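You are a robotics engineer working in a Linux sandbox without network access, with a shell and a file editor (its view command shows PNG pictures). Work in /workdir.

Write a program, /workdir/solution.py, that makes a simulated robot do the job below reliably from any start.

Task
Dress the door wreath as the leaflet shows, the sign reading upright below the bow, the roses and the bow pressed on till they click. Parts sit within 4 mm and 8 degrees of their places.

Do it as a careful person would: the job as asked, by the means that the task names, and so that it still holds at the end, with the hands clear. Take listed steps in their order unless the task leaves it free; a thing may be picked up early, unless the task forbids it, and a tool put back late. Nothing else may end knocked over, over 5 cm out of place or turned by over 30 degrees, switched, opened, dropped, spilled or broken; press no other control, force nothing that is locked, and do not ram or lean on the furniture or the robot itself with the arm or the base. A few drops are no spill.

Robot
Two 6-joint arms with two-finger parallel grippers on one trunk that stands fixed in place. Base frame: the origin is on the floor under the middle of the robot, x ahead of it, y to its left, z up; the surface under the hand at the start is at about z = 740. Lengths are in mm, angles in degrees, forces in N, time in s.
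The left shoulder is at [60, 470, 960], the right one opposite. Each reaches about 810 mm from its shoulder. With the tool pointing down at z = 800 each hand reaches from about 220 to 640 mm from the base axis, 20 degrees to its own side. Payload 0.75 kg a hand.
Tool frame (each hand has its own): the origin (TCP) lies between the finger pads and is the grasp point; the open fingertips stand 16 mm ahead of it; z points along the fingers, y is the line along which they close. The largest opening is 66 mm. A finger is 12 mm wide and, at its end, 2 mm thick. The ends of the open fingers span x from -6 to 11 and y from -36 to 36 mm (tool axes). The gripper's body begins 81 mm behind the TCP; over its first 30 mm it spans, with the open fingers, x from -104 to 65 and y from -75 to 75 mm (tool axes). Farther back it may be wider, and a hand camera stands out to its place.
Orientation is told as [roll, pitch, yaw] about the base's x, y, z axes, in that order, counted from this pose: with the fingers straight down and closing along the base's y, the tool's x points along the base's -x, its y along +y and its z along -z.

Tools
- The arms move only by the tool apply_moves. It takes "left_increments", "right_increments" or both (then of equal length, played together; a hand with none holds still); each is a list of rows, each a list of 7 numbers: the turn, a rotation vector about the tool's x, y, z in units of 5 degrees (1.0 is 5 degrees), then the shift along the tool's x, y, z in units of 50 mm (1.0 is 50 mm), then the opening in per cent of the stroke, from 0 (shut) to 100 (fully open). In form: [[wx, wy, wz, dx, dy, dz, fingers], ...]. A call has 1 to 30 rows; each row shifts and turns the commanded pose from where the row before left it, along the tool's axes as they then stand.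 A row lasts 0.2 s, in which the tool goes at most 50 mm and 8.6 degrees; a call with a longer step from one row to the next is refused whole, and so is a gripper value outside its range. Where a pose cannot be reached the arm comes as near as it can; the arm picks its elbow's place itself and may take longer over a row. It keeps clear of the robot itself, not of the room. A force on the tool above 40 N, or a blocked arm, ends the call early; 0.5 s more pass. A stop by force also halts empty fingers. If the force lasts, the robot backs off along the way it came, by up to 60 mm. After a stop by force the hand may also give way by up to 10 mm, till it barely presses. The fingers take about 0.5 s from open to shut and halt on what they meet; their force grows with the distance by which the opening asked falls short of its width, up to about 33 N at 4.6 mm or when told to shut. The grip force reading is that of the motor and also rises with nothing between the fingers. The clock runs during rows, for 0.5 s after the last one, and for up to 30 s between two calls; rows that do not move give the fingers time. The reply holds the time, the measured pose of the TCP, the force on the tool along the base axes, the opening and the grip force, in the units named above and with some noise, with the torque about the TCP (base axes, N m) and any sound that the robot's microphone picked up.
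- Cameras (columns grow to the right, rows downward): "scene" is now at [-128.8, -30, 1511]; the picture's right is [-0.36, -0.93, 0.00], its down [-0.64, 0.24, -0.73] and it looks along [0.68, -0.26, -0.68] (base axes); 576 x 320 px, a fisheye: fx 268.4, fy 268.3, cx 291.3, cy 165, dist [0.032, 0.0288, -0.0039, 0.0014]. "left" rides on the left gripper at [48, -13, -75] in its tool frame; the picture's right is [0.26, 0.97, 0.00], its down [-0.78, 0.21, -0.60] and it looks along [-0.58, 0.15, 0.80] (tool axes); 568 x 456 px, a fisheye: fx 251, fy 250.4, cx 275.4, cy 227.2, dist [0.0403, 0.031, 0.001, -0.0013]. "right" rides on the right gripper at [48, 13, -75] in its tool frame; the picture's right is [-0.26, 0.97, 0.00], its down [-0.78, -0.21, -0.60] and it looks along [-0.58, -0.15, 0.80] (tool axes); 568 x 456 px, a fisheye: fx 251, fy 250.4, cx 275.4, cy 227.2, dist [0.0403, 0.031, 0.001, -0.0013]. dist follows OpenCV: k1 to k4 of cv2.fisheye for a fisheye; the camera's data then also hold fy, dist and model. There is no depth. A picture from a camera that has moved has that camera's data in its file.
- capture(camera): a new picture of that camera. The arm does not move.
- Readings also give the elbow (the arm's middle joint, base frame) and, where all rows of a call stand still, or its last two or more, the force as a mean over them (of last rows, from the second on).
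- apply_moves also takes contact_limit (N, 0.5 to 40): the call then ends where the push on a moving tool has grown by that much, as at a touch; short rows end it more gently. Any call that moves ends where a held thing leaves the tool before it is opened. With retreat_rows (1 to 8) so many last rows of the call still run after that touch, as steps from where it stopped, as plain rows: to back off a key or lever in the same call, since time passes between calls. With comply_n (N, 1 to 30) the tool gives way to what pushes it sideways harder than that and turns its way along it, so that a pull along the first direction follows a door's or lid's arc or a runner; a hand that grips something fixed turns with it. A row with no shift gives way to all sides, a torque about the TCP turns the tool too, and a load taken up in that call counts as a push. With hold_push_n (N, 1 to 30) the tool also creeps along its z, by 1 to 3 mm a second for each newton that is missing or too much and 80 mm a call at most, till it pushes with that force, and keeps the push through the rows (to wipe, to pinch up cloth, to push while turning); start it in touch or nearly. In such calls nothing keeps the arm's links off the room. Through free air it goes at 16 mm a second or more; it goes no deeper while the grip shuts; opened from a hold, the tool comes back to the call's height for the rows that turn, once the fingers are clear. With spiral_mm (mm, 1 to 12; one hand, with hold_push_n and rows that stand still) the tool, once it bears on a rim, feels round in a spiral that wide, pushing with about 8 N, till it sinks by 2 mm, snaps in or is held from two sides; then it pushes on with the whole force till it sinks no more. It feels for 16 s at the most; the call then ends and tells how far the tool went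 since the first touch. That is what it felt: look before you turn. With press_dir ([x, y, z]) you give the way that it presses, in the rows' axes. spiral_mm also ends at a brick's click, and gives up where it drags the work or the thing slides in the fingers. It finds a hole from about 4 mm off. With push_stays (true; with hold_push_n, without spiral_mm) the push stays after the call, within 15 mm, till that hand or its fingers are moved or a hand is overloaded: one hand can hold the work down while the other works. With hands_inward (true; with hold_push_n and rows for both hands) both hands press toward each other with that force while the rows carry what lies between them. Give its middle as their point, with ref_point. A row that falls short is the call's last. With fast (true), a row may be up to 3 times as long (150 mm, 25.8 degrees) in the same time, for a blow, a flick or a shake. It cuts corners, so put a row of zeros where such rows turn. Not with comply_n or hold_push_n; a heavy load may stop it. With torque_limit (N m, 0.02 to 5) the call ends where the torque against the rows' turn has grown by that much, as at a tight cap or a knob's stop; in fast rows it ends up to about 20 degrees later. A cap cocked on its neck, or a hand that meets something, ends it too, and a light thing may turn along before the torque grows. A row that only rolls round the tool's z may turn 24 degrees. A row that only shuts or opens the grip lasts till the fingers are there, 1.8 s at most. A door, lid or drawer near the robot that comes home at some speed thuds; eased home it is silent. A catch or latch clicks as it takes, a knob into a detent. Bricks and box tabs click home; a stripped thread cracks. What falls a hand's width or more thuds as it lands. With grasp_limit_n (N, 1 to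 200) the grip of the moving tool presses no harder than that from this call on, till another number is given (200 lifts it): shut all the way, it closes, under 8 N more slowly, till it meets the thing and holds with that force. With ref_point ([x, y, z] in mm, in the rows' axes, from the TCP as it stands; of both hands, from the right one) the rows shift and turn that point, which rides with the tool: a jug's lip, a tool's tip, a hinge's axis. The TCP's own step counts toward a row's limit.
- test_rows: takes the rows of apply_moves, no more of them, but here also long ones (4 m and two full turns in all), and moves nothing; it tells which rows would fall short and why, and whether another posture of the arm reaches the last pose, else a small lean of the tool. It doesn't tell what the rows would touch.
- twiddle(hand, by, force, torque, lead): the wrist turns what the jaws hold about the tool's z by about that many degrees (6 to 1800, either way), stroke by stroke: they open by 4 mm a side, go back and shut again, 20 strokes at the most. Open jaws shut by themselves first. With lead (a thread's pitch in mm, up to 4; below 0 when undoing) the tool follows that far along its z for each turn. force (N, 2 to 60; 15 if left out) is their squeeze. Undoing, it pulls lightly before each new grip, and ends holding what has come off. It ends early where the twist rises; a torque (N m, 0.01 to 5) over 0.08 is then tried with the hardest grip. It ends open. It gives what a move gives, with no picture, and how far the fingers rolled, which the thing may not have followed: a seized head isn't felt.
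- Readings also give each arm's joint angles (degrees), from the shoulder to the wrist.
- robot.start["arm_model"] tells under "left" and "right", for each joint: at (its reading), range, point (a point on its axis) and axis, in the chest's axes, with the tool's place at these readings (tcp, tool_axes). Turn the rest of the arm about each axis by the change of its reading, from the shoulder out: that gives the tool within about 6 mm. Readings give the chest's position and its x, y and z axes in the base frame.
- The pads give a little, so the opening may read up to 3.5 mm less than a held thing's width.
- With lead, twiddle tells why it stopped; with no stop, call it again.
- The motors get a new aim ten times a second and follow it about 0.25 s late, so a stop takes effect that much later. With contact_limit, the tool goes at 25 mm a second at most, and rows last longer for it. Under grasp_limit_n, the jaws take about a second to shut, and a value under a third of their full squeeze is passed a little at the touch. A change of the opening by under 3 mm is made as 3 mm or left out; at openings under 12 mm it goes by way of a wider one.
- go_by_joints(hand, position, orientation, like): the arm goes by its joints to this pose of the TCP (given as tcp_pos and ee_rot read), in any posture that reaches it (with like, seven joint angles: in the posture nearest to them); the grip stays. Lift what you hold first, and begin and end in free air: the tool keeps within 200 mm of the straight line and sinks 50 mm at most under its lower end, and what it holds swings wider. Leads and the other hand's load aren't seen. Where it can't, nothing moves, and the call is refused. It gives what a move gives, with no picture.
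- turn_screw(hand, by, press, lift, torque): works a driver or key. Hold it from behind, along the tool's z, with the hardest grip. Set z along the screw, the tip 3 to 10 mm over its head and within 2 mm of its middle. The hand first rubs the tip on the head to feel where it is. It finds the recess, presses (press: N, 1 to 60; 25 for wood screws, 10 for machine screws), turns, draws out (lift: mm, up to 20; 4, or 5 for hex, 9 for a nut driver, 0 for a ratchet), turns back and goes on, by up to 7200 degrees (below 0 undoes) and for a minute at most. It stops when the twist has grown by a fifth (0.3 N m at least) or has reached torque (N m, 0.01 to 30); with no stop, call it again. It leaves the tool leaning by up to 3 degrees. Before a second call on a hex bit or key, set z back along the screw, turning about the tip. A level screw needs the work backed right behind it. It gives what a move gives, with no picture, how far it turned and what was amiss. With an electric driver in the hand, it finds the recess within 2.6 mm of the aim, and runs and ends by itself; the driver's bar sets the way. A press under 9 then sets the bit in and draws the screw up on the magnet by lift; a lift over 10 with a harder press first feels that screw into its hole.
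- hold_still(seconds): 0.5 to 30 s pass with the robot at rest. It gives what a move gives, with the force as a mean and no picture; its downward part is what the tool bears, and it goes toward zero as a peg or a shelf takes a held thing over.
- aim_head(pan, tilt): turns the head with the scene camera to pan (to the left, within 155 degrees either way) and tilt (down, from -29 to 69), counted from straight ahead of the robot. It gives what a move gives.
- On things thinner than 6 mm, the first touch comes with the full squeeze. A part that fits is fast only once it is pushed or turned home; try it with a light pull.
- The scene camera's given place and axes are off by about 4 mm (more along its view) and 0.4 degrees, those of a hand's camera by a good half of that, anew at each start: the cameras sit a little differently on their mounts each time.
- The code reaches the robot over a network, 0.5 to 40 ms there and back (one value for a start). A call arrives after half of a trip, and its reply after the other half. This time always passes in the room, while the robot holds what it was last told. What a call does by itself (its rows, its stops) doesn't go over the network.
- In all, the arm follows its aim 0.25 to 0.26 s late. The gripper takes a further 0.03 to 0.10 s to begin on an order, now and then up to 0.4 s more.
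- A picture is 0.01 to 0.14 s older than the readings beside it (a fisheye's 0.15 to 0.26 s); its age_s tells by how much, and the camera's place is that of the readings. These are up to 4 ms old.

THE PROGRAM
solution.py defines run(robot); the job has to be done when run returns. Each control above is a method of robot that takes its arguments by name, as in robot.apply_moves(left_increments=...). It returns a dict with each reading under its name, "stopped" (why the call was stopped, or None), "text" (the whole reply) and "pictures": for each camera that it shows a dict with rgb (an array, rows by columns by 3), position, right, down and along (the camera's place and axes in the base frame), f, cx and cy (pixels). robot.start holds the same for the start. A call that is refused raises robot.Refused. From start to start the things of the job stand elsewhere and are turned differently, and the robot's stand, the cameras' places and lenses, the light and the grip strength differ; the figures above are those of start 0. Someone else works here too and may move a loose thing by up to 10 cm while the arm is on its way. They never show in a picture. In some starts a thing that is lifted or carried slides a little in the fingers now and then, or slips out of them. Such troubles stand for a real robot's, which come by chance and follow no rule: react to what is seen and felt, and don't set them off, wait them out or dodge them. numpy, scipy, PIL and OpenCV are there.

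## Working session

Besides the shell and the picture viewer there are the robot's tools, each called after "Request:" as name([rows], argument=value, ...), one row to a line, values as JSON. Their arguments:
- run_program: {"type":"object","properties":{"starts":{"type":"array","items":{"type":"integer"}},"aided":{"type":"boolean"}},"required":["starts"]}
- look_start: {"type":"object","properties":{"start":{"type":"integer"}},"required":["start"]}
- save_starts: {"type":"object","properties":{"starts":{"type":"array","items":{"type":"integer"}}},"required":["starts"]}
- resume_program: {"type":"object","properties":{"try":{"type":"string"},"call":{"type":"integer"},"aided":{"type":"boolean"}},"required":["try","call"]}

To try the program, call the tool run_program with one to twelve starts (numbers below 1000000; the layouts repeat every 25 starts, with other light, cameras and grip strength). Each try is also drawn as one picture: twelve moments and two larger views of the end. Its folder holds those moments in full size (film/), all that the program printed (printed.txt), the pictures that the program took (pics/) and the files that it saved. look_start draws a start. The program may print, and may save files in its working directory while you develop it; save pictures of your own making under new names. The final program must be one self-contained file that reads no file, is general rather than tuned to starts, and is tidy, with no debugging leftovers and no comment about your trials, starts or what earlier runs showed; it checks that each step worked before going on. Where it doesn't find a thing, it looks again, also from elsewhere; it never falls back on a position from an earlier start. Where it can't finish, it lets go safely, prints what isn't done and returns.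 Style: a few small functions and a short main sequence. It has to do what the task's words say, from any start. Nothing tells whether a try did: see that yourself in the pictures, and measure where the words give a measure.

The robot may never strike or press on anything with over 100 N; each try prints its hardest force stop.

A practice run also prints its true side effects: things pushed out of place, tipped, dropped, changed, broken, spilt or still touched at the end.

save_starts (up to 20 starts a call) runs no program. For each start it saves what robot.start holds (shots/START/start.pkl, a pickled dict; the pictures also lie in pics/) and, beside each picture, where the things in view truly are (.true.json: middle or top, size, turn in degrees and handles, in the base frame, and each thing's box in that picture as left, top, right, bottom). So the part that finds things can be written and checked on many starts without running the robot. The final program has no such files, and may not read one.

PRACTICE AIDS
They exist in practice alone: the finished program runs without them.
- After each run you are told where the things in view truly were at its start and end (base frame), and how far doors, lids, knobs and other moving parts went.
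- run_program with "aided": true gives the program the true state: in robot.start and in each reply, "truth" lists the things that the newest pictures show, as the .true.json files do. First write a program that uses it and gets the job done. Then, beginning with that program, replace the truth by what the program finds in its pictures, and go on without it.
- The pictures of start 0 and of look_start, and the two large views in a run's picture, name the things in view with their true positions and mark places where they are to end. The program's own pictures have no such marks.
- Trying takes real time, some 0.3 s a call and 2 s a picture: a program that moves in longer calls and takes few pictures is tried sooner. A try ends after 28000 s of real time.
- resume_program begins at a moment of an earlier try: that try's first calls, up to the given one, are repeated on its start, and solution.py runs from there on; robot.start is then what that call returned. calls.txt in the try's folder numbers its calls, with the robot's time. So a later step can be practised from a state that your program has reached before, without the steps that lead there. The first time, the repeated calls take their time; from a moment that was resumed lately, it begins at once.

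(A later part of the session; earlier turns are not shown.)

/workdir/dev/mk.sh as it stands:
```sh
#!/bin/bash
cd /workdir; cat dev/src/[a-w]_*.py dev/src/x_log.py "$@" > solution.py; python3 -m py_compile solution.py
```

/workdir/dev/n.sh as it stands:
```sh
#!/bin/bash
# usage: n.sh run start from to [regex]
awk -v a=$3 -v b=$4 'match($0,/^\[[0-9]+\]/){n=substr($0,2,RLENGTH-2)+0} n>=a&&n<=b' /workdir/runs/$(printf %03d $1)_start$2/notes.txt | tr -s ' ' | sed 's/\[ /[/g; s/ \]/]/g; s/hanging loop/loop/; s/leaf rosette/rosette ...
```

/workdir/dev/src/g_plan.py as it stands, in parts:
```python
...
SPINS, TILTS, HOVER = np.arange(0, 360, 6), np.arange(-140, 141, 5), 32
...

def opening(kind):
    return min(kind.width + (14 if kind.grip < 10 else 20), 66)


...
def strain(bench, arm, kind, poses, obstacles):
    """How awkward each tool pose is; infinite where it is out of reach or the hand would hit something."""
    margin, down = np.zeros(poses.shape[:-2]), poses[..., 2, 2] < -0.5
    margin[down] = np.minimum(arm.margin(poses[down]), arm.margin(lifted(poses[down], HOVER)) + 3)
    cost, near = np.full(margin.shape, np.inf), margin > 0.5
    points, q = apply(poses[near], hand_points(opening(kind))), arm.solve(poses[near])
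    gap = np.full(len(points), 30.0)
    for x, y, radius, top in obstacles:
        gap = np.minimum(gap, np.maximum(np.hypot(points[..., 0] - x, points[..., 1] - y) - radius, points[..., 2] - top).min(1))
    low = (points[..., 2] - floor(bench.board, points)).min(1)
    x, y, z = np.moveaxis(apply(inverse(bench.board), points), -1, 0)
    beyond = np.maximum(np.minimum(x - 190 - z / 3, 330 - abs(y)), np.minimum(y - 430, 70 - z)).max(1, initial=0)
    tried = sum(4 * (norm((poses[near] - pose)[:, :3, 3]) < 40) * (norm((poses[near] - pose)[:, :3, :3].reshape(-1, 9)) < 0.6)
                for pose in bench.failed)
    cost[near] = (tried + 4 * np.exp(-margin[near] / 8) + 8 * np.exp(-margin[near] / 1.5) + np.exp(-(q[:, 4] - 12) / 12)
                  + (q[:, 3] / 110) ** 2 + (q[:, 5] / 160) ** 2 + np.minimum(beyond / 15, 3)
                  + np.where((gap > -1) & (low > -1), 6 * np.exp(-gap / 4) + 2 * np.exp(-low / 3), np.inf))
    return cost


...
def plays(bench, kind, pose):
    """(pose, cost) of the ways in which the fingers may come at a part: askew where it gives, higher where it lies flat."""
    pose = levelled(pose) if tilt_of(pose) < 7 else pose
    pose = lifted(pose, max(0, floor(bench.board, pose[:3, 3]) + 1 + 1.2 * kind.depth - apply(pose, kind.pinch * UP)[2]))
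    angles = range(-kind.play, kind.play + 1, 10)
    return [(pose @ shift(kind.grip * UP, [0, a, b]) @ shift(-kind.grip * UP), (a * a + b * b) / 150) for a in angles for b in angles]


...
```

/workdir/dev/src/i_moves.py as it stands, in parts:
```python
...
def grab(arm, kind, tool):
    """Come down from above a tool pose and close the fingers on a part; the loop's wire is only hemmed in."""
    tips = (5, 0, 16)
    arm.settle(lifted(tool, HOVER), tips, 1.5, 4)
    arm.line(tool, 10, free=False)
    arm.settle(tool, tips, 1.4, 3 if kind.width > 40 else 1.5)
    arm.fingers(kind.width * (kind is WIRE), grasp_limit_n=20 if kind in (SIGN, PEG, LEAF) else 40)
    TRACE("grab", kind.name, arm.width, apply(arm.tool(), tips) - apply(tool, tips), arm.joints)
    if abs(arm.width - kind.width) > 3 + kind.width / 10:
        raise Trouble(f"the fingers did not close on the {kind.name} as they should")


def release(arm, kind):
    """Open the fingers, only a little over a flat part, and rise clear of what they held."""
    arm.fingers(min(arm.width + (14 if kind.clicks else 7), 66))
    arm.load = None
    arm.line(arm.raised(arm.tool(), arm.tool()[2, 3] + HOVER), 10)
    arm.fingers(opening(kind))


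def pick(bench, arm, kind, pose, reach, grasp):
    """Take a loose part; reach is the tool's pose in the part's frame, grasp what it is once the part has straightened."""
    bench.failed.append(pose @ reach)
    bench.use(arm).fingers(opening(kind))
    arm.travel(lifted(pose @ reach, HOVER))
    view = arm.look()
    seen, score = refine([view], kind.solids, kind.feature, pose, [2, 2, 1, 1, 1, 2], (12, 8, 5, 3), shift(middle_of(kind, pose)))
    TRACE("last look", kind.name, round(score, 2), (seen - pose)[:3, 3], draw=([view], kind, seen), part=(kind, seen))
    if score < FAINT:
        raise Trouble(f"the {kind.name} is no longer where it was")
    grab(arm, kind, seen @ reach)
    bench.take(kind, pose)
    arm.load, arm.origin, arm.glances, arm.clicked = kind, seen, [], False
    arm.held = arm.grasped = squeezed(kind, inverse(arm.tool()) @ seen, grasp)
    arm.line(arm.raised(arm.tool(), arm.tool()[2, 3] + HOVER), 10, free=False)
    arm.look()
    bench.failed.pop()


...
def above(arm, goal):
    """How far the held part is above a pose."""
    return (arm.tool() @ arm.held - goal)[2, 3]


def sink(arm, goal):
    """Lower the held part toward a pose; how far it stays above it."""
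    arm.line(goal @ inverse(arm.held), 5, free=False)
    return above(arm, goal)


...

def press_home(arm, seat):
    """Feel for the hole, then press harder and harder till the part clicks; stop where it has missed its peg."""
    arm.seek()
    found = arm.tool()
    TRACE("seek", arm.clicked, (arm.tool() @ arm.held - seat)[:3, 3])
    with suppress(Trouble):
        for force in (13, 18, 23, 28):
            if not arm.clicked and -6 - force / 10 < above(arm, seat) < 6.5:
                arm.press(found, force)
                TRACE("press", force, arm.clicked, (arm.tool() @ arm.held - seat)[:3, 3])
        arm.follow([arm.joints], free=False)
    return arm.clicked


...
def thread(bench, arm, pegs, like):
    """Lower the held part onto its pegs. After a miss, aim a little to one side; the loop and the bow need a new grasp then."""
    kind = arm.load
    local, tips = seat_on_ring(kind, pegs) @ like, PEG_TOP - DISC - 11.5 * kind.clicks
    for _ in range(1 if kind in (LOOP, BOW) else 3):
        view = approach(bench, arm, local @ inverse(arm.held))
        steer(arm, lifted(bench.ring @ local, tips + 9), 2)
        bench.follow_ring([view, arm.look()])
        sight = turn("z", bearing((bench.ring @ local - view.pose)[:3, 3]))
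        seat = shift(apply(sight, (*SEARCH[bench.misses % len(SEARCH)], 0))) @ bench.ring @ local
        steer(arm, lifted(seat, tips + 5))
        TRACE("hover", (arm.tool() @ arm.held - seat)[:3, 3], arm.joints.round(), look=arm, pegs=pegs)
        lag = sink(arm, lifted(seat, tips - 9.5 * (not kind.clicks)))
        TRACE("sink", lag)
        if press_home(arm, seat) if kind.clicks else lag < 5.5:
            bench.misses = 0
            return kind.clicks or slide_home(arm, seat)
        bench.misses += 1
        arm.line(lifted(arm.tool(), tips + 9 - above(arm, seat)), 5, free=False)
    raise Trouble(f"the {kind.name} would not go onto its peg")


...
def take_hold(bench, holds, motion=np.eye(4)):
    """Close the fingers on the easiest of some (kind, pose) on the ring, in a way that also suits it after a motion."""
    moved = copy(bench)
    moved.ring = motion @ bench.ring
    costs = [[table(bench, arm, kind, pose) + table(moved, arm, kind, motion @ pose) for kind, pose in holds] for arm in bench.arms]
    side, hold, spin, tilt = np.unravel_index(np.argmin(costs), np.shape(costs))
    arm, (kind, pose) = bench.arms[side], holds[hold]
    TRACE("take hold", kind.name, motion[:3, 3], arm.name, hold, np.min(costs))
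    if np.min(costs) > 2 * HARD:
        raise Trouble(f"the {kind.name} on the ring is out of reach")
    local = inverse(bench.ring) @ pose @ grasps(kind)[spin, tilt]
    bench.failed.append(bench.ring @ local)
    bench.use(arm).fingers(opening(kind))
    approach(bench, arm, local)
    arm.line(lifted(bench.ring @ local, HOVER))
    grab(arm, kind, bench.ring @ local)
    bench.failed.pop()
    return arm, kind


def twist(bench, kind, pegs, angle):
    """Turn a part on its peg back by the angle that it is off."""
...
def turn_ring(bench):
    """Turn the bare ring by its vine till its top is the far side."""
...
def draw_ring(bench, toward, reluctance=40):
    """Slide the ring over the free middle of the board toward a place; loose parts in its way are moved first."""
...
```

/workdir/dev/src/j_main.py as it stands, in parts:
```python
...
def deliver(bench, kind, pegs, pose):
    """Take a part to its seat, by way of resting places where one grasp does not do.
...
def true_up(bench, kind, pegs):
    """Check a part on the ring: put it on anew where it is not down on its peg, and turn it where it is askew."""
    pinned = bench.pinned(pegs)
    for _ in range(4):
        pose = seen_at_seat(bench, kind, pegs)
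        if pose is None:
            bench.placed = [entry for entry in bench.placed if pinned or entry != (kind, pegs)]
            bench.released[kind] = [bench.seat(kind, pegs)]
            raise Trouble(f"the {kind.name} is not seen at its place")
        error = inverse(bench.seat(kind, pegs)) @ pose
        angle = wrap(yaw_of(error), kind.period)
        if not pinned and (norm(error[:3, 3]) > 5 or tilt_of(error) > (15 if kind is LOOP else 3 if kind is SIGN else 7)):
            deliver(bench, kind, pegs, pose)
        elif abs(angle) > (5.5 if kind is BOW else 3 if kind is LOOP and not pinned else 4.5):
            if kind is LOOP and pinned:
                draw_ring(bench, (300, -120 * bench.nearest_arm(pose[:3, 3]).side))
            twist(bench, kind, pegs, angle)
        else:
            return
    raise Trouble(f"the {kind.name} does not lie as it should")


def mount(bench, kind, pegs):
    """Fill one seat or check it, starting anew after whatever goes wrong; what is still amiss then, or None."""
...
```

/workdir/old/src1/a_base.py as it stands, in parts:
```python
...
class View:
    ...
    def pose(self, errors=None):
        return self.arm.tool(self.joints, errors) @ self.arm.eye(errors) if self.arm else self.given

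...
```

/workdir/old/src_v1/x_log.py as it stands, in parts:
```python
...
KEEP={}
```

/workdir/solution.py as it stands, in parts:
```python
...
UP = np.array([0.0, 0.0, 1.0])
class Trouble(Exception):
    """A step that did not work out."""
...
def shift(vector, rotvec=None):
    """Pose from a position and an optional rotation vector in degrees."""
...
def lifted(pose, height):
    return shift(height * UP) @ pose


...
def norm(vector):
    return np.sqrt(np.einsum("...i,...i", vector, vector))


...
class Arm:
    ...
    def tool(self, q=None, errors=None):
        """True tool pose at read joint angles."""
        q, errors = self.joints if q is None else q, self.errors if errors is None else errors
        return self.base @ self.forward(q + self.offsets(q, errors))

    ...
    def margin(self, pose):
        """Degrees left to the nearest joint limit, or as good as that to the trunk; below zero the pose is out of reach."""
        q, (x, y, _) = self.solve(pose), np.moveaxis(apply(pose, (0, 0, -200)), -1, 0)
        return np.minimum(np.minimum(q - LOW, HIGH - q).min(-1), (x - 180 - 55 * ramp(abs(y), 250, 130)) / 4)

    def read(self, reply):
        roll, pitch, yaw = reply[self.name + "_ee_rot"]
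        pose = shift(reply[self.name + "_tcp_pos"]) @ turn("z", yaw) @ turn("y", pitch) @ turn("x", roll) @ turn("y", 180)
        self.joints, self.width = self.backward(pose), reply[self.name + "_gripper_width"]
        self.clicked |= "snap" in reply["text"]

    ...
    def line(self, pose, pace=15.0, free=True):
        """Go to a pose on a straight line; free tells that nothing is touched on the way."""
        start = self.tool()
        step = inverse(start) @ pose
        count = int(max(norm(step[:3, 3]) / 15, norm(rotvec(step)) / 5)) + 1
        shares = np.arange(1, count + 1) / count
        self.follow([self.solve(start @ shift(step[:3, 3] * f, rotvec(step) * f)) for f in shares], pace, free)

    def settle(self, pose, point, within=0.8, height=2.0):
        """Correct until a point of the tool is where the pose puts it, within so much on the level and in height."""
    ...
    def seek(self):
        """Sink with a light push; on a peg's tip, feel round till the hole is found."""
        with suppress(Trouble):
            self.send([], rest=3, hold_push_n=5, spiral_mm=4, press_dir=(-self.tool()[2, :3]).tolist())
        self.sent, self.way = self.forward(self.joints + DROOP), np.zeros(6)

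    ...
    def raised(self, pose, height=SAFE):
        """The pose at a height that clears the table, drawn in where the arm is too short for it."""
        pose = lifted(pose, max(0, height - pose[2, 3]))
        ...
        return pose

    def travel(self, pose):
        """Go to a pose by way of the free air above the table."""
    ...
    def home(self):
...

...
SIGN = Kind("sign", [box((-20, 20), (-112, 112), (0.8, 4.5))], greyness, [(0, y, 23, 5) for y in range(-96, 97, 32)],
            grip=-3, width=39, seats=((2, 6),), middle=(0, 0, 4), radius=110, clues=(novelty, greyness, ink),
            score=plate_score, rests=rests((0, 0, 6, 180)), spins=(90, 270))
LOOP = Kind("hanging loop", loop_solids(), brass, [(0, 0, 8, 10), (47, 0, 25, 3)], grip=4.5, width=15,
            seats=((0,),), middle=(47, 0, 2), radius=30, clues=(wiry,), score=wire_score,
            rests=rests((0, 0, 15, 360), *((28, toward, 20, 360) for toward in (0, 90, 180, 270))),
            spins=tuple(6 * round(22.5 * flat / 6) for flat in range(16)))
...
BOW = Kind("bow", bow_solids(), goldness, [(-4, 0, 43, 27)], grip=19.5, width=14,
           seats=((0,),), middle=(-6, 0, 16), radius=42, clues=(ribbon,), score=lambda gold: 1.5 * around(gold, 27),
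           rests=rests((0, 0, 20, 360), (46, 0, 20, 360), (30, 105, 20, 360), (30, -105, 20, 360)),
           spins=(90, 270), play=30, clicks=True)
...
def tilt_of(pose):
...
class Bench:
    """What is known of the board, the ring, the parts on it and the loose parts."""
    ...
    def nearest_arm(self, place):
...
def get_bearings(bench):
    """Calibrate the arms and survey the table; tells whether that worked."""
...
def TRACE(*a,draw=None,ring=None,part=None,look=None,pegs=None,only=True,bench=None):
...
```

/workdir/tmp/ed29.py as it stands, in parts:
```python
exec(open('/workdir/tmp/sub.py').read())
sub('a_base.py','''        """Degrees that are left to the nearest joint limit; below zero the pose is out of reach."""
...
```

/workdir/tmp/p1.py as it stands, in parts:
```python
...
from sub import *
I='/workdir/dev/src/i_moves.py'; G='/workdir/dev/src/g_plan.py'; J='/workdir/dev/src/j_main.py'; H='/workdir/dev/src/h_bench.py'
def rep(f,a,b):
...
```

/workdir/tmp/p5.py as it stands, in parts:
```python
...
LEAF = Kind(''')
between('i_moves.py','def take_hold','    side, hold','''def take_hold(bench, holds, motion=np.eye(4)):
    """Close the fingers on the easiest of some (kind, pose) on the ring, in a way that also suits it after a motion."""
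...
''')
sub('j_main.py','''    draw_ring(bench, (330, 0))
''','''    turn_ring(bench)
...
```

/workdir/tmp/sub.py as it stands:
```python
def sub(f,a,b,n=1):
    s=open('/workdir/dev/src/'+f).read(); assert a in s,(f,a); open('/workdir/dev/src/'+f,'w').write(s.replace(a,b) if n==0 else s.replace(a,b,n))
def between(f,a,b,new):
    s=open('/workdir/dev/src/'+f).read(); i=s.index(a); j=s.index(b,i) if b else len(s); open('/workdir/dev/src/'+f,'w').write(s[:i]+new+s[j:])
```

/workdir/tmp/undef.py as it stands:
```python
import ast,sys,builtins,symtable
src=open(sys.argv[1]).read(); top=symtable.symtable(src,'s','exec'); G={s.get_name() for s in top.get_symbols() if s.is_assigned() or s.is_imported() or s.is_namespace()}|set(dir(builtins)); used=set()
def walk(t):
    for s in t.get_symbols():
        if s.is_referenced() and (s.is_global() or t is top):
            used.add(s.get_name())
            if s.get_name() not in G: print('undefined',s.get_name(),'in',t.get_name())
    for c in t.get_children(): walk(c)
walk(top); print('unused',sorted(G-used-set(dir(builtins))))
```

```bash
cd /workdir; grep -n "HOVER" dev/src/*.py | cut -c1-170; cat > tmp/ed.py <<'E'
exec(open('/workdir/tmp/sub.py').read())
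sub('g_plan.py','''def opening(kind):''','''def hovering(tool):
    """A tool pose raised within the plane between the fingers, so that they pass a part on both sides."""
    way = UP - tool[..., 2:3, 1] * tool[..., :3, 1]
    return shift(HOVER * way / way[..., 2:]) @ tool


def opening(kind):''')
sub('g_plan.py',"arm.margin(lifted(poses[down], HOVER))","arm.margin(hovering(poses[down]))")
sub('g_plan.py','''    return [(pose @ shift(kind.grip * UP, [0, a, b]) @ shift(-kind.grip * UP), (a * a + b * b) / 150) for a in angles for b in angles]''',
'''    return [(pose @ shift((kind.grip - max(a, 0) / 7) * UP, [0, a, b]) @ shift(-kind.grip * UP), (a * a + b * b) / 150)
            for a in angles for b in angles]''')
sub('i_moves.py',"arm.settle(lifted(tool, HOVER), tips, 1.5, 4)","arm.settle(hovering(tool), tips, 1.5, 4)")
sub('i_moves.py',"    arm.line(arm.raised(arm.tool(), arm.tool()[2, 3] + HOVER), 10)\n","    arm.line(arm.raised(hovering(arm.tool()), 0), 10)\n")
sub('i_moves.py',"arm.travel(lifted(pose @ reach, HOVER))","arm.travel(hovering(pose @ reach))")
sub('i_moves.py',"arm.line(lifted(bench.ring @ local, HOVER))","arm.line(hovering(bench.ring @ local))")
sub('i_moves.py','''def press_home(arm, seat):
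    """Feel for the hole, then press harder and harder till the part clicks; stop where it has missed its peg."""
    arm.seek()
''','''def press_home(arm, seat):
    """Feel for the hole where the part sits on the tip, then press harder and harder till it clicks; stop where it has missed."""
    if above(arm, seat) > 5:
        arm.seek()
''')
sub('i_moves.py',"lag = sink(arm, lifted(seat, tips - 9.5 * (not kind.clicks)))","lag = sink(arm, lifted(seat, tips - 9.5))")
between('j_main.py','        if not pinned and (norm(error','    raise Trouble(f"the {kind.name} does not lie','''        if not pinned and (norm(error[:3, 3]) > (7 if kind is LOOP else 5) or tilt_of(error) > {LOOP: 15, SIGN: 3}.get(kind, 7)):
            deliver(bench, kind, pegs, pose)
        elif abs(angle) < (8 if kind.clicks else 3 if kind is LOOP and not pinned else 4.5):
            return
        elif kind.clicks:
            break
        else:
            if kind is LOOP and pinned:
                draw_ring(bench, (300, -120 * bench.nearest_arm(pose[:3, 3]).side))
            twist(bench, kind, pegs, angle)
''')
E
python3 tmp/ed.py; cat > dev/e17.py <<'E'


def main(robot):
    bench = Bench(robot)
    TRACE("bench", bench=bench)
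    KEEP['limit'] = 900
    get_bearings(bench)
    turn_ring(bench)
    draw_ring(bench, (330, 0))
    for kind in (LOOP, BOW, LOOP):
        print(kind.name, mount(bench, kind, (0,)))
    for arm in bench.arms:
        arm.home()
E
dev/mk.sh dev/e17.py; python3 tmp/undef.py solution.py
```

```text
dev/src/g_plan.py:3:SPINS, TILTS, HOVER = np.arange(0, 360, 6), np.arange(-140, 141, 5), 32
dev/src/g_plan.py:28:    margin[down] = np.minimum(arm.margin(poses[down]), arm.margin(lifted(poses[down], HOVER)) + 3)
dev/src/i_moves.py:9:    arm.settle(lifted(tool, HOVER), tips, 1.5, 4)
dev/src/i_moves.py:22:    arm.line(arm.raised(arm.tool(), arm.tool()[2, 3] + HOVER), 10)
dev/src/i_moves.py:30:    arm.travel(lifted(pose @ reach, HOVER))
dev/src/i_moves.py:40:    arm.line(arm.raised(arm.tool(), arm.tool()[2, 3] + HOVER), 10, free=False)
dev/src/i_moves.py:66:    arm.travel(lifted(goal, HOVER + 15) @ inverse(arm.held))
dev/src/i_moves.py:222:    arm.line(lifted(bench.ring @ local, HOVER))
unused ['replace']
```

Request:
run_program(starts=[22,47,24,1], aided=true)

```text
start 22: the program ran to its end; ended at 1224 s after 789 calls; force stops 0; side effects: none; picture: runs/036_start22/film.png
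truly, at the start (base frame, mm): vine ring middle [490.0, 30.0, 772.0], turned -90.0 degrees; leaf rosette middle [724.0, 384.0, 745.0], turned -134.0 degrees; leaf rosette middle [646.0, 230.0, 754.0], turned 14.0 degrees; leaf rosette middle [481.0, 395.0, 754.0], turned -168.0 degrees; leaf rosette middle [528.0, 245.0, 754.0], turned -3.0 degrees; welcome sign middle [380.0, 295.0, 761.0], turned -90.0 degrees; hanging loop middle [597.0, -184.0, 754.0], turned 37.0 degrees; red rose head middle [365.0, -160.0, 771.0], turned -90.0 degrees; red rose head middle [445.0, -272.0, 771.0], turned 129.0 degrees; red rose head middle [313.0, -411.0, 762.0], turned 18.0 degrees; red rose head middle [570.0, -389.0, 760.0], turned -57.0 degrees; white rose head middle [296.0, -231.0, 758.0], turned 83.0 degrees; white rose head middle [502.0, -150.0, 769.0], turned -150.0 degrees; white rose head middle [449.0, -418.0, 760.0], turned -78.0 degrees; gold bow middle [684.0, -319.0, 764.0], turned -102.0 degrees; wreath board middle [495.0, 30.0, 749.0], turned -90.0 degrees
truly, at the end (base frame, mm): vine ring middle [425.0, 54.0, 772.0], turned -88.0 degrees; leaf rosette middle [724.0, 384.0, 745.0], turned -134.0 degrees; leaf rosette middle [646.0, 230.0, 754.0], turned 14.0 degrees; leaf rosette middle [481.0, 395.0, 754.0], turned -168.0 degrees; leaf rosette middle [528.0, 245.0, 754.0], turned -3.0 degrees; welcome sign middle [380.0, 295.0, 761.0], turned -90.0 degrees; hanging loop middle [557.0, 61.0, 779.0], turned -85.0 degrees; red rose head middle [365.0, -160.0, 771.0], turned -90.0 degrees; red rose head middle [445.0, -272.0, 771.0], turned 129.0 degrees; red rose head middle [313.0, -411.0, 762.0], turned 18.0 degrees; red rose head middle [570.0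, -389.0, 760.0], turned -57.0 degrees; white rose head middle [297.0, -231.0, 758.0], turned 83.0 degrees; white rose head middle [502.0, -150.0, 769.0], turned -150.0 degrees; white rose head middle [449.0, -418.0, 760.0], turned -78.0 degrees; gold bow middle [512.0, 58.0, 800.0], turned -92.0 degrees; folded pink t-shirt middle [495.0, 575.0, 771.0], turned -89.0 degrees
hanging loop None
519 the fingers did not close on the bow as they should
bow None
767 the wire on the ring is out of reach
hanging loop None

start 47: the program ran to its end; ended at 1638 s after 900 calls; force stops 0; side effects: none; picture: runs/036_start47/film.png
truly, at the start (base frame, mm): vine ring middle [490.0, 30.0, 772.0], turned -90.0 degrees; leaf rosette middle [724.0, 384.0, 745.0], turned -134.0 degrees; leaf rosette middle [646.0, 230.0, 754.0], turned 14.0 degrees; leaf rosette middle [481.0, 395.0, 754.0], turned -168.0 degrees; leaf rosette middle [528.0, 245.0, 754.0], turned -3.0 degrees; welcome sign middle [380.0, 295.0, 761.0], turned -90.0 degrees; hanging loop middle [597.0, -184.0, 754.0], turned 37.0 degrees; red rose head middle [365.0, -160.0, 771.0], turned -90.0 degrees; red rose head middle [445.0, -272.0, 771.0], turned 129.0 degrees; red rose head middle [313.0, -411.0, 762.0], turned 18.0 degrees; red rose head middle [570.0, -389.0, 760.0], turned -56.0 degrees; white rose head middle [297.0, -231.0, 758.0], turned 83.0 degrees; white rose head middle [502.0, -150.0, 769.0], turned -150.0 degrees; white rose head middle [449.0, -417.0, 760.0], turned -78.0 degrees; gold bow middle [685.0, -318.0, 764.0], turned -102.0 degrees; wreath board middle [495.0, 30.0, 749.0], turned -90.0 degrees
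truly, at the end (base frame, mm): vine ring middle [422.0, 24.0, 772.0], turned -90.0 degrees; leaf rosette middle [724.0, 384.0, 745.0], turned -134.0 degrees; leaf rosette middle [646.0, 230.0, 754.0], turned 14.0 degrees; leaf rosette middle [481.0, 395.0, 754.0], turned -168.0 degrees; leaf rosette middle [528.0, 245.0, 754.0], turned -3.0 degrees; welcome sign middle [380.0, 295.0, 761.0], turned -90.0 degrees; hanging loop middle [554.0, 26.0, 777.0], turned -87.0 degrees; red rose head middle [365.0, -160.0, 771.0], turned -90.0 degrees; red rose head middle [445.0, -272.0, 771.0], turned 129.0 degrees; red rose head middle [313.0, -411.0, 762.0], turned 18.0 degrees; red rose head middle [570.0, -389.0, 760.0], turned -56.0 degrees; white rose head middle [297.0, -231.0, 758.0], turned 83.0 degrees; white rose head middle [502.0, -150.0, 769.0], turned -150.0 degrees; white rose head middle [449.0, -417.0, 760.0], turned -78.0 degrees; gold bow middle [685.0, -318.0, 764.0], turned -102.0 degrees; folded pink t-shirt middle [495.0, 576.0, 771.0], turned -89.0 degrees
hanging loop None
525 no loose bow is in sight
680 no loose bow is in sight
833 no loose bow is in sight
m, [(target, swing, tilt) for swing, tilt in ((-40, 20), (40, 20), (0, 5))], distance)
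  File "solution.py", line 779, in views_of
    views.append(arm.look())
                 ~~~~~~~~^^
  File "solution.py", line 271, in look
    self.send([], rest=1)
    ~~~~~~~~~^^^^^^^^^^^^
  File "solution.py", line 183, in send
    reply = self.robot.apply_moves(**{self.name + "_increments": rows[first:first + 30]}, **options)
  File "solution.py", line 1693, in call
    assert STATE['n']<KEEP.get('limit',2700),'too many calls'
           ^^^^^^^^^^^^^^^^^^^^^^^^^^^^^^^^^
AssertionError: too many calls

start 24: the program ran to its end; ended at 480 s after 367 calls; force stops 0; side effects: none; picture: runs/036_start24/film.png
truly, at the start (base frame, mm): vine ring middle [490.0, 30.0, 772.0], turned -90.0 degrees; leaf rosette middle [676.0, 329.0, 754.0], turned 127.0 degrees; leaf rosette middle [613.0, 212.0, 754.0], turned -96.0 degrees; leaf rosette middle [503.0, 362.0, 754.0], turned -40.0 degrees; leaf rosette middle [504.0, 244.0, 754.0], turned -15.0 degrees; welcome sign middle [380.0, 295.0, 761.0], turned -90.0 degrees; hanging loop middle [612.0, -170.0, 754.0], turned -90.0 degrees; red rose head middle [365.0, -160.0, 771.0], turned -90.0 degrees; red rose head middle [417.0, -263.0, 771.0], turned -90.0 degrees; red rose head middle [315.0, -434.0, 762.0], turned -137.0 degrees; red rose head middle [443.0, -423.0, 762.0], turned -76.0 degrees; white rose head middle [320.0, -91.0, 769.0], turned 168.0 degrees; white rose head middle [511.0, -170.0, 769.0], turned 151.0 degrees; white rose head middle [490.0, -325.0, 769.0], turned 161.0 degrees; gold bow middle [641.0, -376.0, 764.0], turned 173.0 degrees; wreath board middle [495.0, 30.0, 749.0], turned -90.0 degrees
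truly, at the end (base frame, mm): vine ring middle [425.0, 32.0, 772.0], turned -90.0 degrees; leaf rosette middle [676.0, 329.0, 754.0], turned 127.0 degrees; leaf rosette middle [613.0, 212.0, 754.0], turned -96.0 degrees; leaf rosette middle [503.0, 362.0, 754.0], turned -40.0 degrees; leaf rosette middle [504.0, 244.0, 754.0], turned -15.0 degrees; welcome sign middle [380.0, 295.0, 761.0], turned -90.0 degrees; hanging loop middle [557.0, 30.0, 779.0], turned -92.0 degrees; red rose head middle [365.0, -160.0, 771.0], turned -90.0 degrees; red rose head middle [417.0, -263.0, 771.0], turned -90.0 degrees; red rose head middle [315.0, -434.0, 762.0], turned -137.0 degrees; red rose head middle [443.0, -423.0, 762.0], turned -76.0 degrees; white rose head middle [320.0, -91.0, 769.0], turned 168.0 degrees; white rose head middle [511.0, -170.0, 769.0], turned 151.0 degrees; white rose head middle [490.0, -325.0, 769.0], turned 161.0 degrees; gold bow middle [513.0, 32.0, 800.0], turned -92.0 degrees; folded pink t-shirt middle [495.0, 575.0, 771.0], turned -89.0 degrees
hanging loop None
bow None
349 the wire on the ring is out of reach
hanging loop None

start 1: the program ran to its end; ended at 1298 s after 900 calls; force stops 0; side effects: none; picture: runs/036_start1/film.png
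truly, at the start (base frame, mm): vine ring middle [562.0, 23.0, 772.0], turned 4.0 degrees; leaf rosette middle [688.0, 370.0, 754.0], turned -157.0 degrees; leaf rosette middle [656.0, 238.0, 754.0], turned -65.0 degrees; leaf rosette middle [542.0, 359.0, 754.0], turned -40.0 degrees; leaf rosette middle [543.0, 241.0, 754.0], turned -15.0 degrees; welcome sign middle [419.0, 292.0, 761.0], turned -90.0 degrees; hanging loop middle [652.0, -173.0, 754.0], turned -90.0 degrees; red rose head middle [373.0, -3.0, 771.0], turned 155.0 degrees; red rose head middle [490.0, -248.0, 771.0], turned -90.0 degrees; red rose head middle [438.0, -428.0, 762.0], turned 168.0 degrees; red rose head middle [567.0, -266.0, 771.0], turned 92.0 degrees; white rose head middle [370.0, -236.0, 769.0], turned 0.0 degrees; white rose head middle [553.0, -152.0, 769.0], turned -96.0 degrees; white rose head middle [487.0, -333.0, 769.0], turned -90.0 degrees; gold bow middle [674.0, -387.0, 758.0], turned 64.0 degrees; wreath board middle [534.0, 27.0, 749.0], turned -90.0 degrees
truly, at the end (base frame, mm): vine ring middle [458.0, -16.0, 772.0], turned -88.0 degrees; leaf rosette middle [688.0, 370.0, 754.0], turned -157.0 degrees; leaf rosette middle [656.0, 238.0, 754.0], turned -65.0 degrees; leaf rosette middle [542.0, 359.0, 754.0], turned -40.0 degrees; leaf rosette middle [543.0, 241.0, 754.0], turned -15.0 degrees; welcome sign middle [419.0, 292.0, 761.0], turned -90.0 degrees; hanging loop middle [589.0, -11.0, 777.0], turned -88.0 degrees; red rose head middle [594.0, 303.0, 771.0], turned -166.0 degrees; red rose head middle [490.0, -248.0, 771.0], turned -90.0 degrees; red rose head middle [438.0, -428.0, 762.0], turned 168.0 degrees; red rose head middle [567.0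, -266.0, 771.0], turned 92.0 degrees; white rose head middle [370.0, -236.0, 769.0], turned 0.0 degrees; white rose head middle [553.0, -152.0, 769.0], turned -96.0 degrees; white rose head middle [487.0, -333.0, 769.0], turned -90.0 degrees; gold bow middle [650.0, -338.0, 763.0], turned 26.0 degrees; folded pink t-shirt middle [545.0, 575.0, 771.0], turned -89.0 degrees
338 the hanging loop would not go onto its peg
hanging loop None
759 the bow did not get to its peg
m, [(target, swing, tilt) for swing, tilt in ((-40, 20), (40, 20), (0, 5))], distance)
  File "solution.py", line 779, in views_of
    views.append(arm.look())
                 ~~~~~~~~^^
  File "solution.py", line 271, in look
    self.send([], rest=1)
    ~~~~~~~~~^^^^^^^^^^^^
  File "solution.py", line 183, in send
    reply = self.robot.apply_moves(**{self.name + "_increments": rows[first:first + 30]}, **options)
  File "solution.py", line 1693, in call
    assert STATE['n']<KEEP.get('limit',2700),'too many calls'
           ^^^^^^^^^^^^^^^^^^^^^^^^^^^^^^^^^
AssertionError: too many calls
```

```bash
cd /workdir; F="slide|\] ring|reach|top |check loop"; W=210 dev/n.sh 36 22 280 1200 | grep -v -E "slide|\] ring|top " | head -80;  echo; W=230 dev/n.sh 36 47 280 700 | grep -v -E "$F" | head -50
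```

```text
[292] check loop 0.47 [-1 -0.7 2] 9.4 0.8 ringerr [-10.7 9.1] 0.6 parterr [-11.1 10.4 12] T 9 yaw 1 #25
[310] note right [('red', 363, -151, 0.96), ('red', 444, -262, 0.96), ('red', 315, -406, 0.95), ('red', 570, -379, 0.94), ('whi', 444, -409, 0.89), ('whi', 498, -136, 0.87), ('whi', 678, -283, 0.66)]
[329] note left [('lea', 633, 239, 0.84), ('lea', 513, 254, 0.81), ('lea', 468, 407, 0.81), ('sig', 363, 299, 0.78), ('whi', 672, 173, 0.46)]
[343] inspect bow 0.26 [597.7 257.1 755] 56 -37 parterr [-98 578.6 25] T 48 yaw -25 #30
[358] inspect bow 0.25 [475.9 240.1 759] 33 151 parterr [-219.8 561.6 29] T 48 yaw 163 #33
[378] note right [('red', 363, -151, 0.98), ('red', 444, -262, 0.97), ('red', 570, -379, 0.93), ('red', 315, -406, 0.91), ('whi', 447, -406, 0.95), ('whi', 498, -136, 0.88), ('whi', 678, -289, 0.59)]
[397] note left [('lea', 633, 242, 0.83), ('lea', 510, 254, 0.81), ('lea', 468, 407, 0.8), ('sig', 363, 302, 0.83)]
[411] inspect bow 0.25 [610.9 221.3 747.6] 24 -167 parterr [-84.9 542.8 17.6] T 48 yaw -155 #38
[426] inspect bow 0.26 [483.3 270.5 747.1] 22 -163 parterr [-212.4 592 17.1] T 48 yaw -151 #41
[442] inspect bow 0.34 [678.9 -302.7 748.7] 55 -8 parterr [-16.8 18.8 18.7] T 48 yaw 4 #44
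[442] within grasp [inf, 14.701445431923363, inf]
[442] plan bow 72 right 27.0
[449] last look bow 0.28 [2.2 1.1 1.2] #45
[461] grab bow 15.1 [1.3 -1.8 2.2] [16.5 54.4 66.2 -34.6 33.4 140.9]
[464] in_hand bow 0.27 [-0 -0.2 -0.2] [-1 0 -1.9] #46
[464] goal 45 19.2
[469] in_hand bow 0.29 [-0.2 -0.2 -0.3] [-1.3 -0 -1.9] #47
[494] inspect bow 0.42 [569.3 -284.4 756.6] 44 77 parterr [-5.6 0.9 17.6] T 48 yaw 1 #50
[506] check loop 0.49 [-1.1 -1.1 2.7] 9.5 1.1 ringerr [-10.6 9] 0.5 parterr [-11.2 9.9 12] T 8 yaw 2 #54
[506] plan bow 1 None inf
[506] plan bow 73 right 21.3
[506] plan bow 145 right 21.3
[512] last look bow 0.43 [-0.5 0 0.3] parterr [-6.1 1 17.9] T 48 yaw 1 #55
[519] grab bow 0.0 [1.1 0.2 1.7] [34.7 54.2 65.4 -45.4 67.8 46]
[519] TROUBLE the fingers did not close on the bow as they should
[526] reach bow (0,) right [2.9435747938521137, 1.4739936184665101]
[544] note right [('red', 360, -151, 0.96), ('red', 444, -262, 0.96), ('red', 315, -406, 0.95), ('red', 567, -379, 0.94), ('bow', 585, -283, 0.87), ('whi', 444, -406, 0.9), ('whi', 498, -136, 0.87), ('whi', 675
[558] inspect bow 0.42 [568.7 -289.3 757.3] 51 81 parterr [-5 -2.2 18.3] T 48 yaw -1 #59
[558] within grasp [4.406234065995616, 13.119789367963723, 10.912203698625678]
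[570] check loop 0.48 [-1 -0.4 2.1] 9.1 0.6 ringerr [-10.6 9.1] 0.6 parterr [-11.1 10.7 11.6] T 8 yaw 1 #63
[570] plan bow 1 None inf
[570] plan bow 73 right 24.2
[570] plan bow 145 right 24.2
[576] last look bow 0.39 [0.1 1.4 -0.5] parterr [-4.9 -0.7 17.8] T 48 yaw 0 #64
[582] grab bow 14.3 [1 -0.9 0.3] [37 49.4 82.2 -65 55.1 45.7]
[585] in_hand bow 0.37 [0.9 -0.6 0.1] [1.8 -1.2 -3] #65
[585] goal 52 19.2
[590] in_hand bow 0.4 [1.5 -0.9 0] [2.1 -0.5 -2.9] #66
[613] inspect bow 0.54 [616.8 -155.6 752] 0 146 parterr [-6.4 13.6 3] T 0 yaw 1 #69
[613] within grasp [0.9110902537035606, inf, inf]
[625] check loop 0.49 [-1.2 -0.6 2.3] 9.3 0.9 ringerr [-10.5 9.1] 0.6 parterr [-11.2 10.6 11.5] T 8 yaw 1 #73
[625] plan bow 1 None inf
[625] plan bow 73 right 10.1
[625] plan bow 145 right 10.1
[631] last look bow 0.48 [-0.4 -0.8 0.2] parterr [-6.8 12.7 3.2] T 0 yaw 1 #74
[635] settle 1 [-2 -1.3 -4.7]
[639] grab bow 12.7 [1.9 0.9 3.1] [24.3 55.8 55.1 16.6 47.4 -44]
[642] in_hand bow 0.19 [-2.6 0.7 -0.6] [-2.3 0.4 1.9] #75
[642] goal 60 8.8
[647] in_hand bow 0.19 [-2.3 0.9 -0.5] [-2 0.3 1.4] #76
[671] inspect bow 0.56 [568.2 -273.3 751.8] 1 -150 parterr [-2.4 12.5 2.8] T 0 yaw 1 #79
[671] within grasp [0.7900107441206696, inf, inf]
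[683] check loop 0.49 [-1 -0.3 1.9] 9.2 0.9 ringerr [-10.5 8.9] 0.6 parterr [-11.1 10.7 11.1] T 8 yaw 2 #83
[683] plan bow 1 right 5.0
[689] last look bow 0.41 [-0.9 0.4 0.3] parterr [-3.2 12.9 3.1] T 0 yaw 1 #84
[694] grab bow 12.7 [0.2 0.3 0.8] [37 57.4 63.2 -52 76.3 113.6]
[697] in_hand bow 0.28 [0.3 -0.3 -0.5] [0.2 0.1 -0] #85
[697] goal 0 2.8
[701] in_hand bow 0.31 [0.2 -0.3 -0.7] [0.1 0 -0] #86
[705] in_hand bow 0.32 [0.3 -0.2 -0.7] [-0 0.1 0] #88
[708] hover [-0.3 -0.4 13.6] [36 60 47 51 50 -83] TRUE [-1 -2 12.5] tilt 1 yaw 0
[709] sink 7.26
[710] seek False [3.6 2.5 0.8]
[711] press 13 False [3.5 2.1 0.8]
[712] press 18 False [3.4 2.2 0.6]
[713] >> ['heard: snap'] None
[713] press 23 True [3.3 1.8 -0.3]
[729] check bow 0.51 [0.5 -0.4 0.1] 0.9 -4.4 ringerr [-10.4 9.4] 0.9 parterr [-9 10.6 0.1] T 0 yaw 1 #93
[740] check loop 0.5 [-0.6 -2 -0.5] 4.6 6.6 ringerr [-10.5 9.7] 0.8 parterr [-11.8 9.2 3.2] T 2 yaw 4 #97
[740] take hold peg [-1.5 30 0] left 0 1.67
[751] grab peg 4.1 [-0.3 0.5 -0.2] [43 34.8 89.7 0.1 45.7 2.6]
[767] take hold wire [0 0 0] right 0 inf
[767] TROUBLE the wire on the ring is out of reach
[787] check loop 0.51 [-0.5 -0.5 2] 4.7 2.0 ringerr [-10.4 8.3] 1.3 parterr [-11.6 9.3 4.6] T 2 yaw 0 #103
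[789] real time 737.7677233219147 cpu 239.052540041 pictures 160

[281] in_hand loop 0.32 [-0.6 -0.3 -0.2] [0.2 0 -0.2] #19
[281] goal 0 2.3
[285] in_hand loop 0.43 [-0.5 -0.4 -0.2] [0.2 0 -0.3] #20
[287] settle 1 [1.2 -3.4 -4]
[290] in_hand loop 0.46 [-0.5 -0.4 -0.2] [0.3 0 -0.3] #22
[294] hover [-0.3 0.4 24.4] [52 57 50 -26 44 38] TRUE [1.5 0.9 21] tilt 5 yaw 2
[295] sink 4.43
[313] take hold loop [0 0 0] left 0 2.96
[329] grab loop 14.8 [0.4 0.4 -0.6] [43.3 51.2 64.3 1 35.2 -1.1]
[349] take hold loop [0 0 0] left 0 3.43
[359] grab loop 14.1 [-0.1 0.7 0.3] [46.3 49.6 69.2 -19 29.7 30.8]
[398] note right [('red', 372, -158, 0.97), ('red', 450, -272, 0.95), ('red', 318, -413, 0.95), ('red', 573, -392, 0.95), ('whi', 504, -146, 0.9), ('whi', 450, -416, 0.87), ('whi', 309, -233, 0.61)]
[417] note left [('lea', 651, 229, 0.83), ('lea', 528, 244, 0.8), ('lea', 489, 397, 0.78), ('lea', 687, 379, 0.44), ('sig', 381, 292, 0.77), ('whi', 687, 160, 0.46)]
[431] inspect bow 0.22 [550.3 14.3 757.9] 0 -75 parterr [-146.5 334.8 27.9] T 48 yaw -63 #42
[445] inspect bow 0.25 [552.3 26.5 756.4] 0 -66 parterr [-144.4 347 26.4] T 48 yaw -54 #45
[464] note right [('red', 450, -269, 0.98), ('red', 369, -161, 0.97), ('red', 573, -392, 0.94), ('red', 318, -410, 0.87), ('whi', 507, -149, 0.9), ('whi', 456, -416, 0.84), ('whi', 684, 124, 0.71)]
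[483] note left [('lea', 648, 229, 0.82), ('lea', 528, 244, 0.79), ('lea', 489, 397, 0.78), ('lea', 687, 382, 0.43), ('sig', 384, 292, 0.76)]
[497] inspect bow 0.23 [529.6 -3.6 774.9] 45 165 parterr [-167.2 316.9 44.9] T 48 yaw 177 #50
[511] inspect bow 0.24 [552.5 26.2 756.6] 0 -66 parterr [-144.2 346.7 26.6] T 48 yaw -54 #53
[525] inspect bow 0.22 [373.3 309.6 759.7] 38 156 parterr [-323.4 630.1 29.7] T 48 yaw 168 #56
[525] TROUBLE no loose bow is in sight
[551] note right [('red', 369, -161, 0.98), ('red', 450, -269, 0.97), ('red', 573, -392, 0.94), ('red', 318, -413, 0.84), ('whi', 507, -149, 0.91), ('whi', 450, -419, 0.89), ('whi', 687, 121, 0.68)]
[570] note left [('lea', 648, 229, 0.82), ('lea', 528, 244, 0.8), ('lea', 489, 397, 0.8), ('lea', 687, 382, 0.43), ('sig', 384, 292, 0.76)]
[583] inspect bow 0.24 [551.8 25.4 756.9] 1 -67 parterr [-145 345.9 26.9] T 48 yaw -55 #61
[597] inspect bow 0.24 [365.5 310.8 764.3] 43 87 parterr [-331.3 631.3 34.3] T 48 yaw 99 #64
[617] note right [('red', 573, -392, 0.95), ('red', 447, -272, 0.95), ('red', 369, -158, 0.95), ('red', 318, -410, 0.9), ('whi', 507, -149, 0.93), ('whi', 456, -416, 0.89), ('whi', 309, -236, 0.58)]
[636] note left [('lea', 648, 229, 0.82), ('lea', 528, 244, 0.8), ('lea', 489, 397, 0.79), ('sig', 384, 295, 0.78)]
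[650] inspect bow 0.2 [549.4 12.9 759.8] 1 -78 parterr [-147.3 333.4 29.8] T 48 yaw -66 #69
[665] inspect bow 0.23 [377.3 287.3 754.1] 42 3 parterr [-319.5 607.8 24.1] T 48 yaw 15 #72
[680] inspect bow 0.22 [333.7 -9.9 758.5] 21 -173 parterr [-363.1 310.6 28.5] T 48 yaw -161 #75
[680] TROUBLE no loose bow is in sight
```

```bash
cd /workdir; W=170 dev/n.sh 36 24 230 1200 | grep -v -E "slide|note|top " | head -50; W=170 dev/n.sh 36 1 300 900 | grep -v -E "slide|\] ring|note|top |check loop" | head -90
```

```text
[247] ring 0.65 [421.3 29 774.7] -0.8 [-0.1 -0.2 -1.2] ringerr [-1.7 -2] 0.2 #16
[247] check loop 0.48 [-1 -0.1 2.1] 10.2 -0.2 ringerr [-1.7 -2] 0.2 parterr [-3.2 -2.7 11.6] T 9 yaw 1 #19
[247] reach bow (0,) right [2.401302305176711, 1.322582340028939]
[265] ring 0.64 [421 28.9 775] -0.9 [-0.3 -0 0.2] ringerr [-2 -2.1] 0.1 #20
[279] inspect bow 0.46 [638.5 -378.8 742.8] 45 -98 parterr [-1 9.1 12.8] T 48 yaw -1 #23
[279] within grasp [1.8843839284960704, 18.57868565934497, inf]
[291] ring 0.65 [421.2 28.8 774.7] -0.8 [0.2 -0.1 -0.3] ringerr [-1.8 -2.2] 0.2 #24
[291] check loop 0.49 [-1.1 -0.1 2.3] 9.9 -0.4 ringerr [-1.8 -2.2] 0.2 parterr [-3.4 -2.7 11.8] T 9 yaw 1 #27
[291] plan bow 1 right 6.9
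[297] last look bow 0.42 [-0.7 0.2 0.3] parterr [-1.7 9.3 13.1] T 48 yaw 0 #28
[297] settle 0 [0.7 3.1 -5.3]
[303] grab bow 12.9 [0.9 2.1 1.8] [-2.2 44.6 97 112.2 26.6 -72]
[306] in_hand bow 0.37 [0.9 0.2 0.4] [-3.4 -0.2 -2.5] #29
[306] goal 0 2.1
[310] in_hand bow 0.34 [0.8 -0.6 0.2] [-1.2 -0.1 -2.4] #30
[310] ring 0.52 [421.6 29.3 775.3] -0.8 [0.3 0.5 0.6] ringerr [-1.4 -1.7] 0.2 #31
[311] settle 0 [1.5 -5.3 0.3]
[315] in_hand bow 0.33 [0.9 -0.4 0.1] [-0.9 0.1 -1.6] #32
[315] ring 0.51 [421.5 29.1 775.4] -0.8 [-0 -0.2 0.1] ringerr [-1.5 -1.9] 0.2 #33
[317] hover [-0.2 0.3 13.1] [38 62 39 38 57 -64] TRUE [-1 3.3 10.5] tilt 2 yaw -1
[318] sink 1.87
[318] seek False [1.7 0.1 1.9]
[319] press 13 False [1.5 0.6 1.5]
[320] press 18 False [1.7 0.6 0.8]
[321] >> ['heard: snap'] None
[321] press 23 True [0.8 0.5 0.1]
[338] ring 0.62 [423.3 30.3 775.2] -0.3 [1.7 1.2 -0.2] ringerr [-1.7 -1.7] -0.3 #34
[338] check bow 0.53 [0.1 -0.1 0.6] 0.5 -1.0 ringerr [-1.7 -1.7] -0.3 parterr [-1.6 -2 0.3] T 0 yaw 1 #37
[349] ring 0.59 [423 30.2 774.9] -0.3 [-0.2 -0.1 -0.3] ringerr [-2 -1.8] -0.3 #38
[349] check loop 0.52 [-0.5 2.3 0.3] 3.1 -5.1 ringerr [-2 -1.8] -0.3 parterr [-3 1 3.2] T 2 yaw -3 #41
[349] take hold wire [0 0 0] right 0 inf
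[349] TROUBLE the wire on the ring is out of reach
[366] ring 0.59 [423.1 30 775] -0.3 [0.1 -0.1 0.1] ringerr [-1.9 -2] -0.3 #42
[366] check loop 0.51 [-1.2 -1.2 -0] 2.7 -0.0 ringerr [-1.9 -2] -0.3 parterr [-3.7 -2.8 3] T 2 yaw 2 #45
[367] real time 264.0958650112152 cpu 38.76363732 pictures 83
[308] inspect loop 0.52 [631.2 -159.3 748.5] 1 1 parterr [10.7 13.7 0.5] T 1 yaw 1 #21
[308] plan loop 1 right 10.1
[308] plan loop 73 right 10.1
[308] plan loop 145 right 10.1
[314] last look loop 0.49 [0.5 2 -1.3] parterr [11.3 15.7 -0.8] T 1 yaw 1 #22
[319] grab loop 14.9 [0.6 -0.9 -0.8] [23.7 52.7 72.3 39.8 25.9 -59.3]
[322] in_hand loop 0.4 [-1.5 -0.9 -0.8] [-0 0.1 1.1] #23
[322] goal 0 5.3
[326] in_hand loop 0.48 [-1.5 -0.9 -0.8] [0.2 0.1 -0] #24
[330] in_hand loop 0.54 [-1.5 -0.9 -0.8] [0.2 0.1 0] #26
[336] hover [0.4 0.2 26.1] [43 60 46 8 37 -16] TRUE [0.8 0.5 25] tilt 1 yaw 3
[337] sink 7.12
[338] TROUBLE the loop would not go onto its peg
[339] put back 41 4.2 [433.7 -138.7 749]
[343] in_hand loop 0.37 [-1.5 -0.1 -0.6] [-3.4 0.2 5] #28
[360] reach loop (0,) right [3.4322281321299304, 2.5679207126477204]
[360] take hold peg [3.1 -34.9 0] right 0 1.69
[372] grab peg 4.1 [-0.3 0.8 0.6] [43.5 41.3 78.9 -1.9 43.2 -3]
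[420] inspect loop 0.58 [435.5 -140.6 748.6] 1 -58 parterr [12.6 13.9 0.6] T 1 yaw -1 #34
[420] plan loop 1 right 10.3
[420] plan loop 73 right 10.3
[420] plan loop 145 right 9.9
[427] last look loop 0.46 [-1.4 -0.7 0.2] parterr [11.2 13.3 0.8] T 1 yaw -1 #35
[431] grab loop 13.9 [-0.9 0.2 -0.1] [40.9 39.5 88 -1.2 50.4 -15.6]
[434] in_hand loop 0.66 [-0.4 -0.9 -0.9] [-2.3 1.5 -3] #36
[434] goal 119 8.7
[439] in_hand loop 0.68 [-0.5 -0.9 -0.8] [-2.3 1.3 -2.9] #37
[461] inspect loop 0.5 [404.4 -296.1 746.6] 2 32 parterr [16.4 10.1 -1.4] T 1 yaw 1 #40
[461] plan loop 1 right 6.6
[468] last look loop 0.43 [0 -0.6 0.1] parterr [16.4 9.6 -1.3] T 1 yaw 2 #41
[471] grab loop 14.9 [1.4 -0.2 -0.5] [10.1 25.9 127.4 67.2 37.3 -132.2]
[474] in_hand loop 0.42 [-2.4 -0.8 -1] [-0.1 0.1 0] #42
[474] goal 0 4.1
[478] in_hand loop 0.54 [-2.4 -0.8 -1] [-0.1 0.1 0] #43
[483] in_hand loop 0.54 [-2.4 -0.8 -1] [0 0.1 0.1] #45
[487] hover [-0.3 0.2 26.2] [41 57 51 10 42 -18] TRUE [-2.3 -2.9 23] tilt 2 yaw 0
[488] sink 3.74
[505] reach bow (0,) right [inf, 4.304031089654649]
[537] inspect bow 0.44 [680.2 -363.4 748.7] 32 157 parterr [17 18.4 29.7] T 33 yaw 3 #54
[537] within grasp [2.3777555681650138, inf, inf]
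[549] plan bow 1 None inf
[549] plan bow 73 right 22.4
[549] plan bow 145 right 21.4
[555] last look bow 0.45 [-1.3 -0.8 1.2] parterr [15.7 17.6 30.9] T 33 yaw 4 #59
[556] settle 1 [-0.6 3.9 -3.9]
[562] grab bow 12.8 [2.3 -3.7 1.3] [-1.8 57.2 57.9 37.3 57.7 -86.3]
[565] in_hand bow 0.32 [0 -1.1 -0.3] [2.1 0.1 -0.2] #60
[565] goal 143 18.8
[570] in_hand bow 0.33 [0.1 -1.2 -0.2] [2.3 0 -0.4] #61
[592] inspect bow 0.42 [662.7 -173.3 749.8] 1 127 parterr [11.5 14.9 0.8] T 0 yaw 2 #64
[592] within grasp [1.0381281058252279, inf, inf]
[604] plan bow 1 None inf
[604] plan bow 73 right 19.9
[604] plan bow 145 right 19.9
[610] last look bow 0.33 [-1.3 0 0.4] parterr [10.3 14.9 1.2] T 0 yaw 2 #69
[610] settle 0 [-0.4 -1.2 -12]
[611] settle 1 [-1.8 0.9 -7.4]
[620] grab bow 12.8 [-0.1 0.2 -0.3] [24.3 58 52.7 6.8 43.5 -17.9]
[623] in_hand bow 0.33 [-0.5 0.4 0.3] [-1.7 0.1 0.5] #70
[623] goal 50 18.5
[628] in_hand bow 0.32 [-0.4 0.1 0.2] [-1 0.2 0.3] #71
[650] inspect bow 0.51 [659.9 -312.9 750.2] 1 119 parterr [14.5 13.5 1.2] T 0 yaw 1 #74
[650] within grasp [0.5162098313104636, inf, inf]
[661] plan bow 1 None inf
[661] plan bow 73 right 19.5
[661] plan bow 145 right 19.0
[667] last look bow 0.47 [-0.4 0.1 0.7] parterr [14.1 13.5 1.9] T 0 yaw 2 #79
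[668] settle 1 [-2.9 2.5 -3.5]
[673] grab bow 12.8 [-0.5 -2.1 0.1] [12.2 49.1 68.8 8.2 41.8 -23.9]
[676] in_hand bow 0.36 [-0.4 0.3 0.1] [-1.8 0.1 -0.2] #80
[676] goal 109 18.5
[681] in_hand bow 0.39 [-0.3 0.1 0.1] [-1.2 0.1 -0.3] #81
[704] inspect bow 0.51 [661.2 -313.7 750.1] 1 119 parterr [14.8 13.7 1.1] T 0 yaw 1 #84
[704] within grasp [0.5176629703496703, inf, inf]
[716] plan bow 1 None inf
[716] plan bow 73 right 19.5
[716] plan bow 145 right 19.0
[722] last look bow 0.46 [-0.3 0.3 0.5] parterr [14.5 14 1.6] T 0 yaw 1 #89
[728] grab bow 12.8 [1.4 0.1 1] [12 49.5 68.2 9.2 41.7 -24.3]
[731] in_hand bow 0.35 [-0.9 0.4 0.1] [-2 0.2 0.2] #90
[731] goal 109 18.5
[736] in_hand bow 0.37 [-0.9 0.3 0.1] [-1.6 0.2 0.1] #91
[759] inspect bow 0.51 [660.7 -313.5 750] 1 118 parterr [15.1 12.8 1] T 0 yaw 1 #94
[759] TROUBLE the bow did not get to its peg
[766] reach bow (0,) right [inf, 4.076190943572383]
[798] inspect bow 0.47 [660.8 -313.5 750.2] 1 118 parterr [15.3 12.8 1.2] T 0 yaw 1 #98
[798] within grasp [0.5148083694768808, inf, inf]
[810] plan bow 1 None inf
[810] plan bow 73 right 19.5
[810] plan bow 145 right 19.0
```

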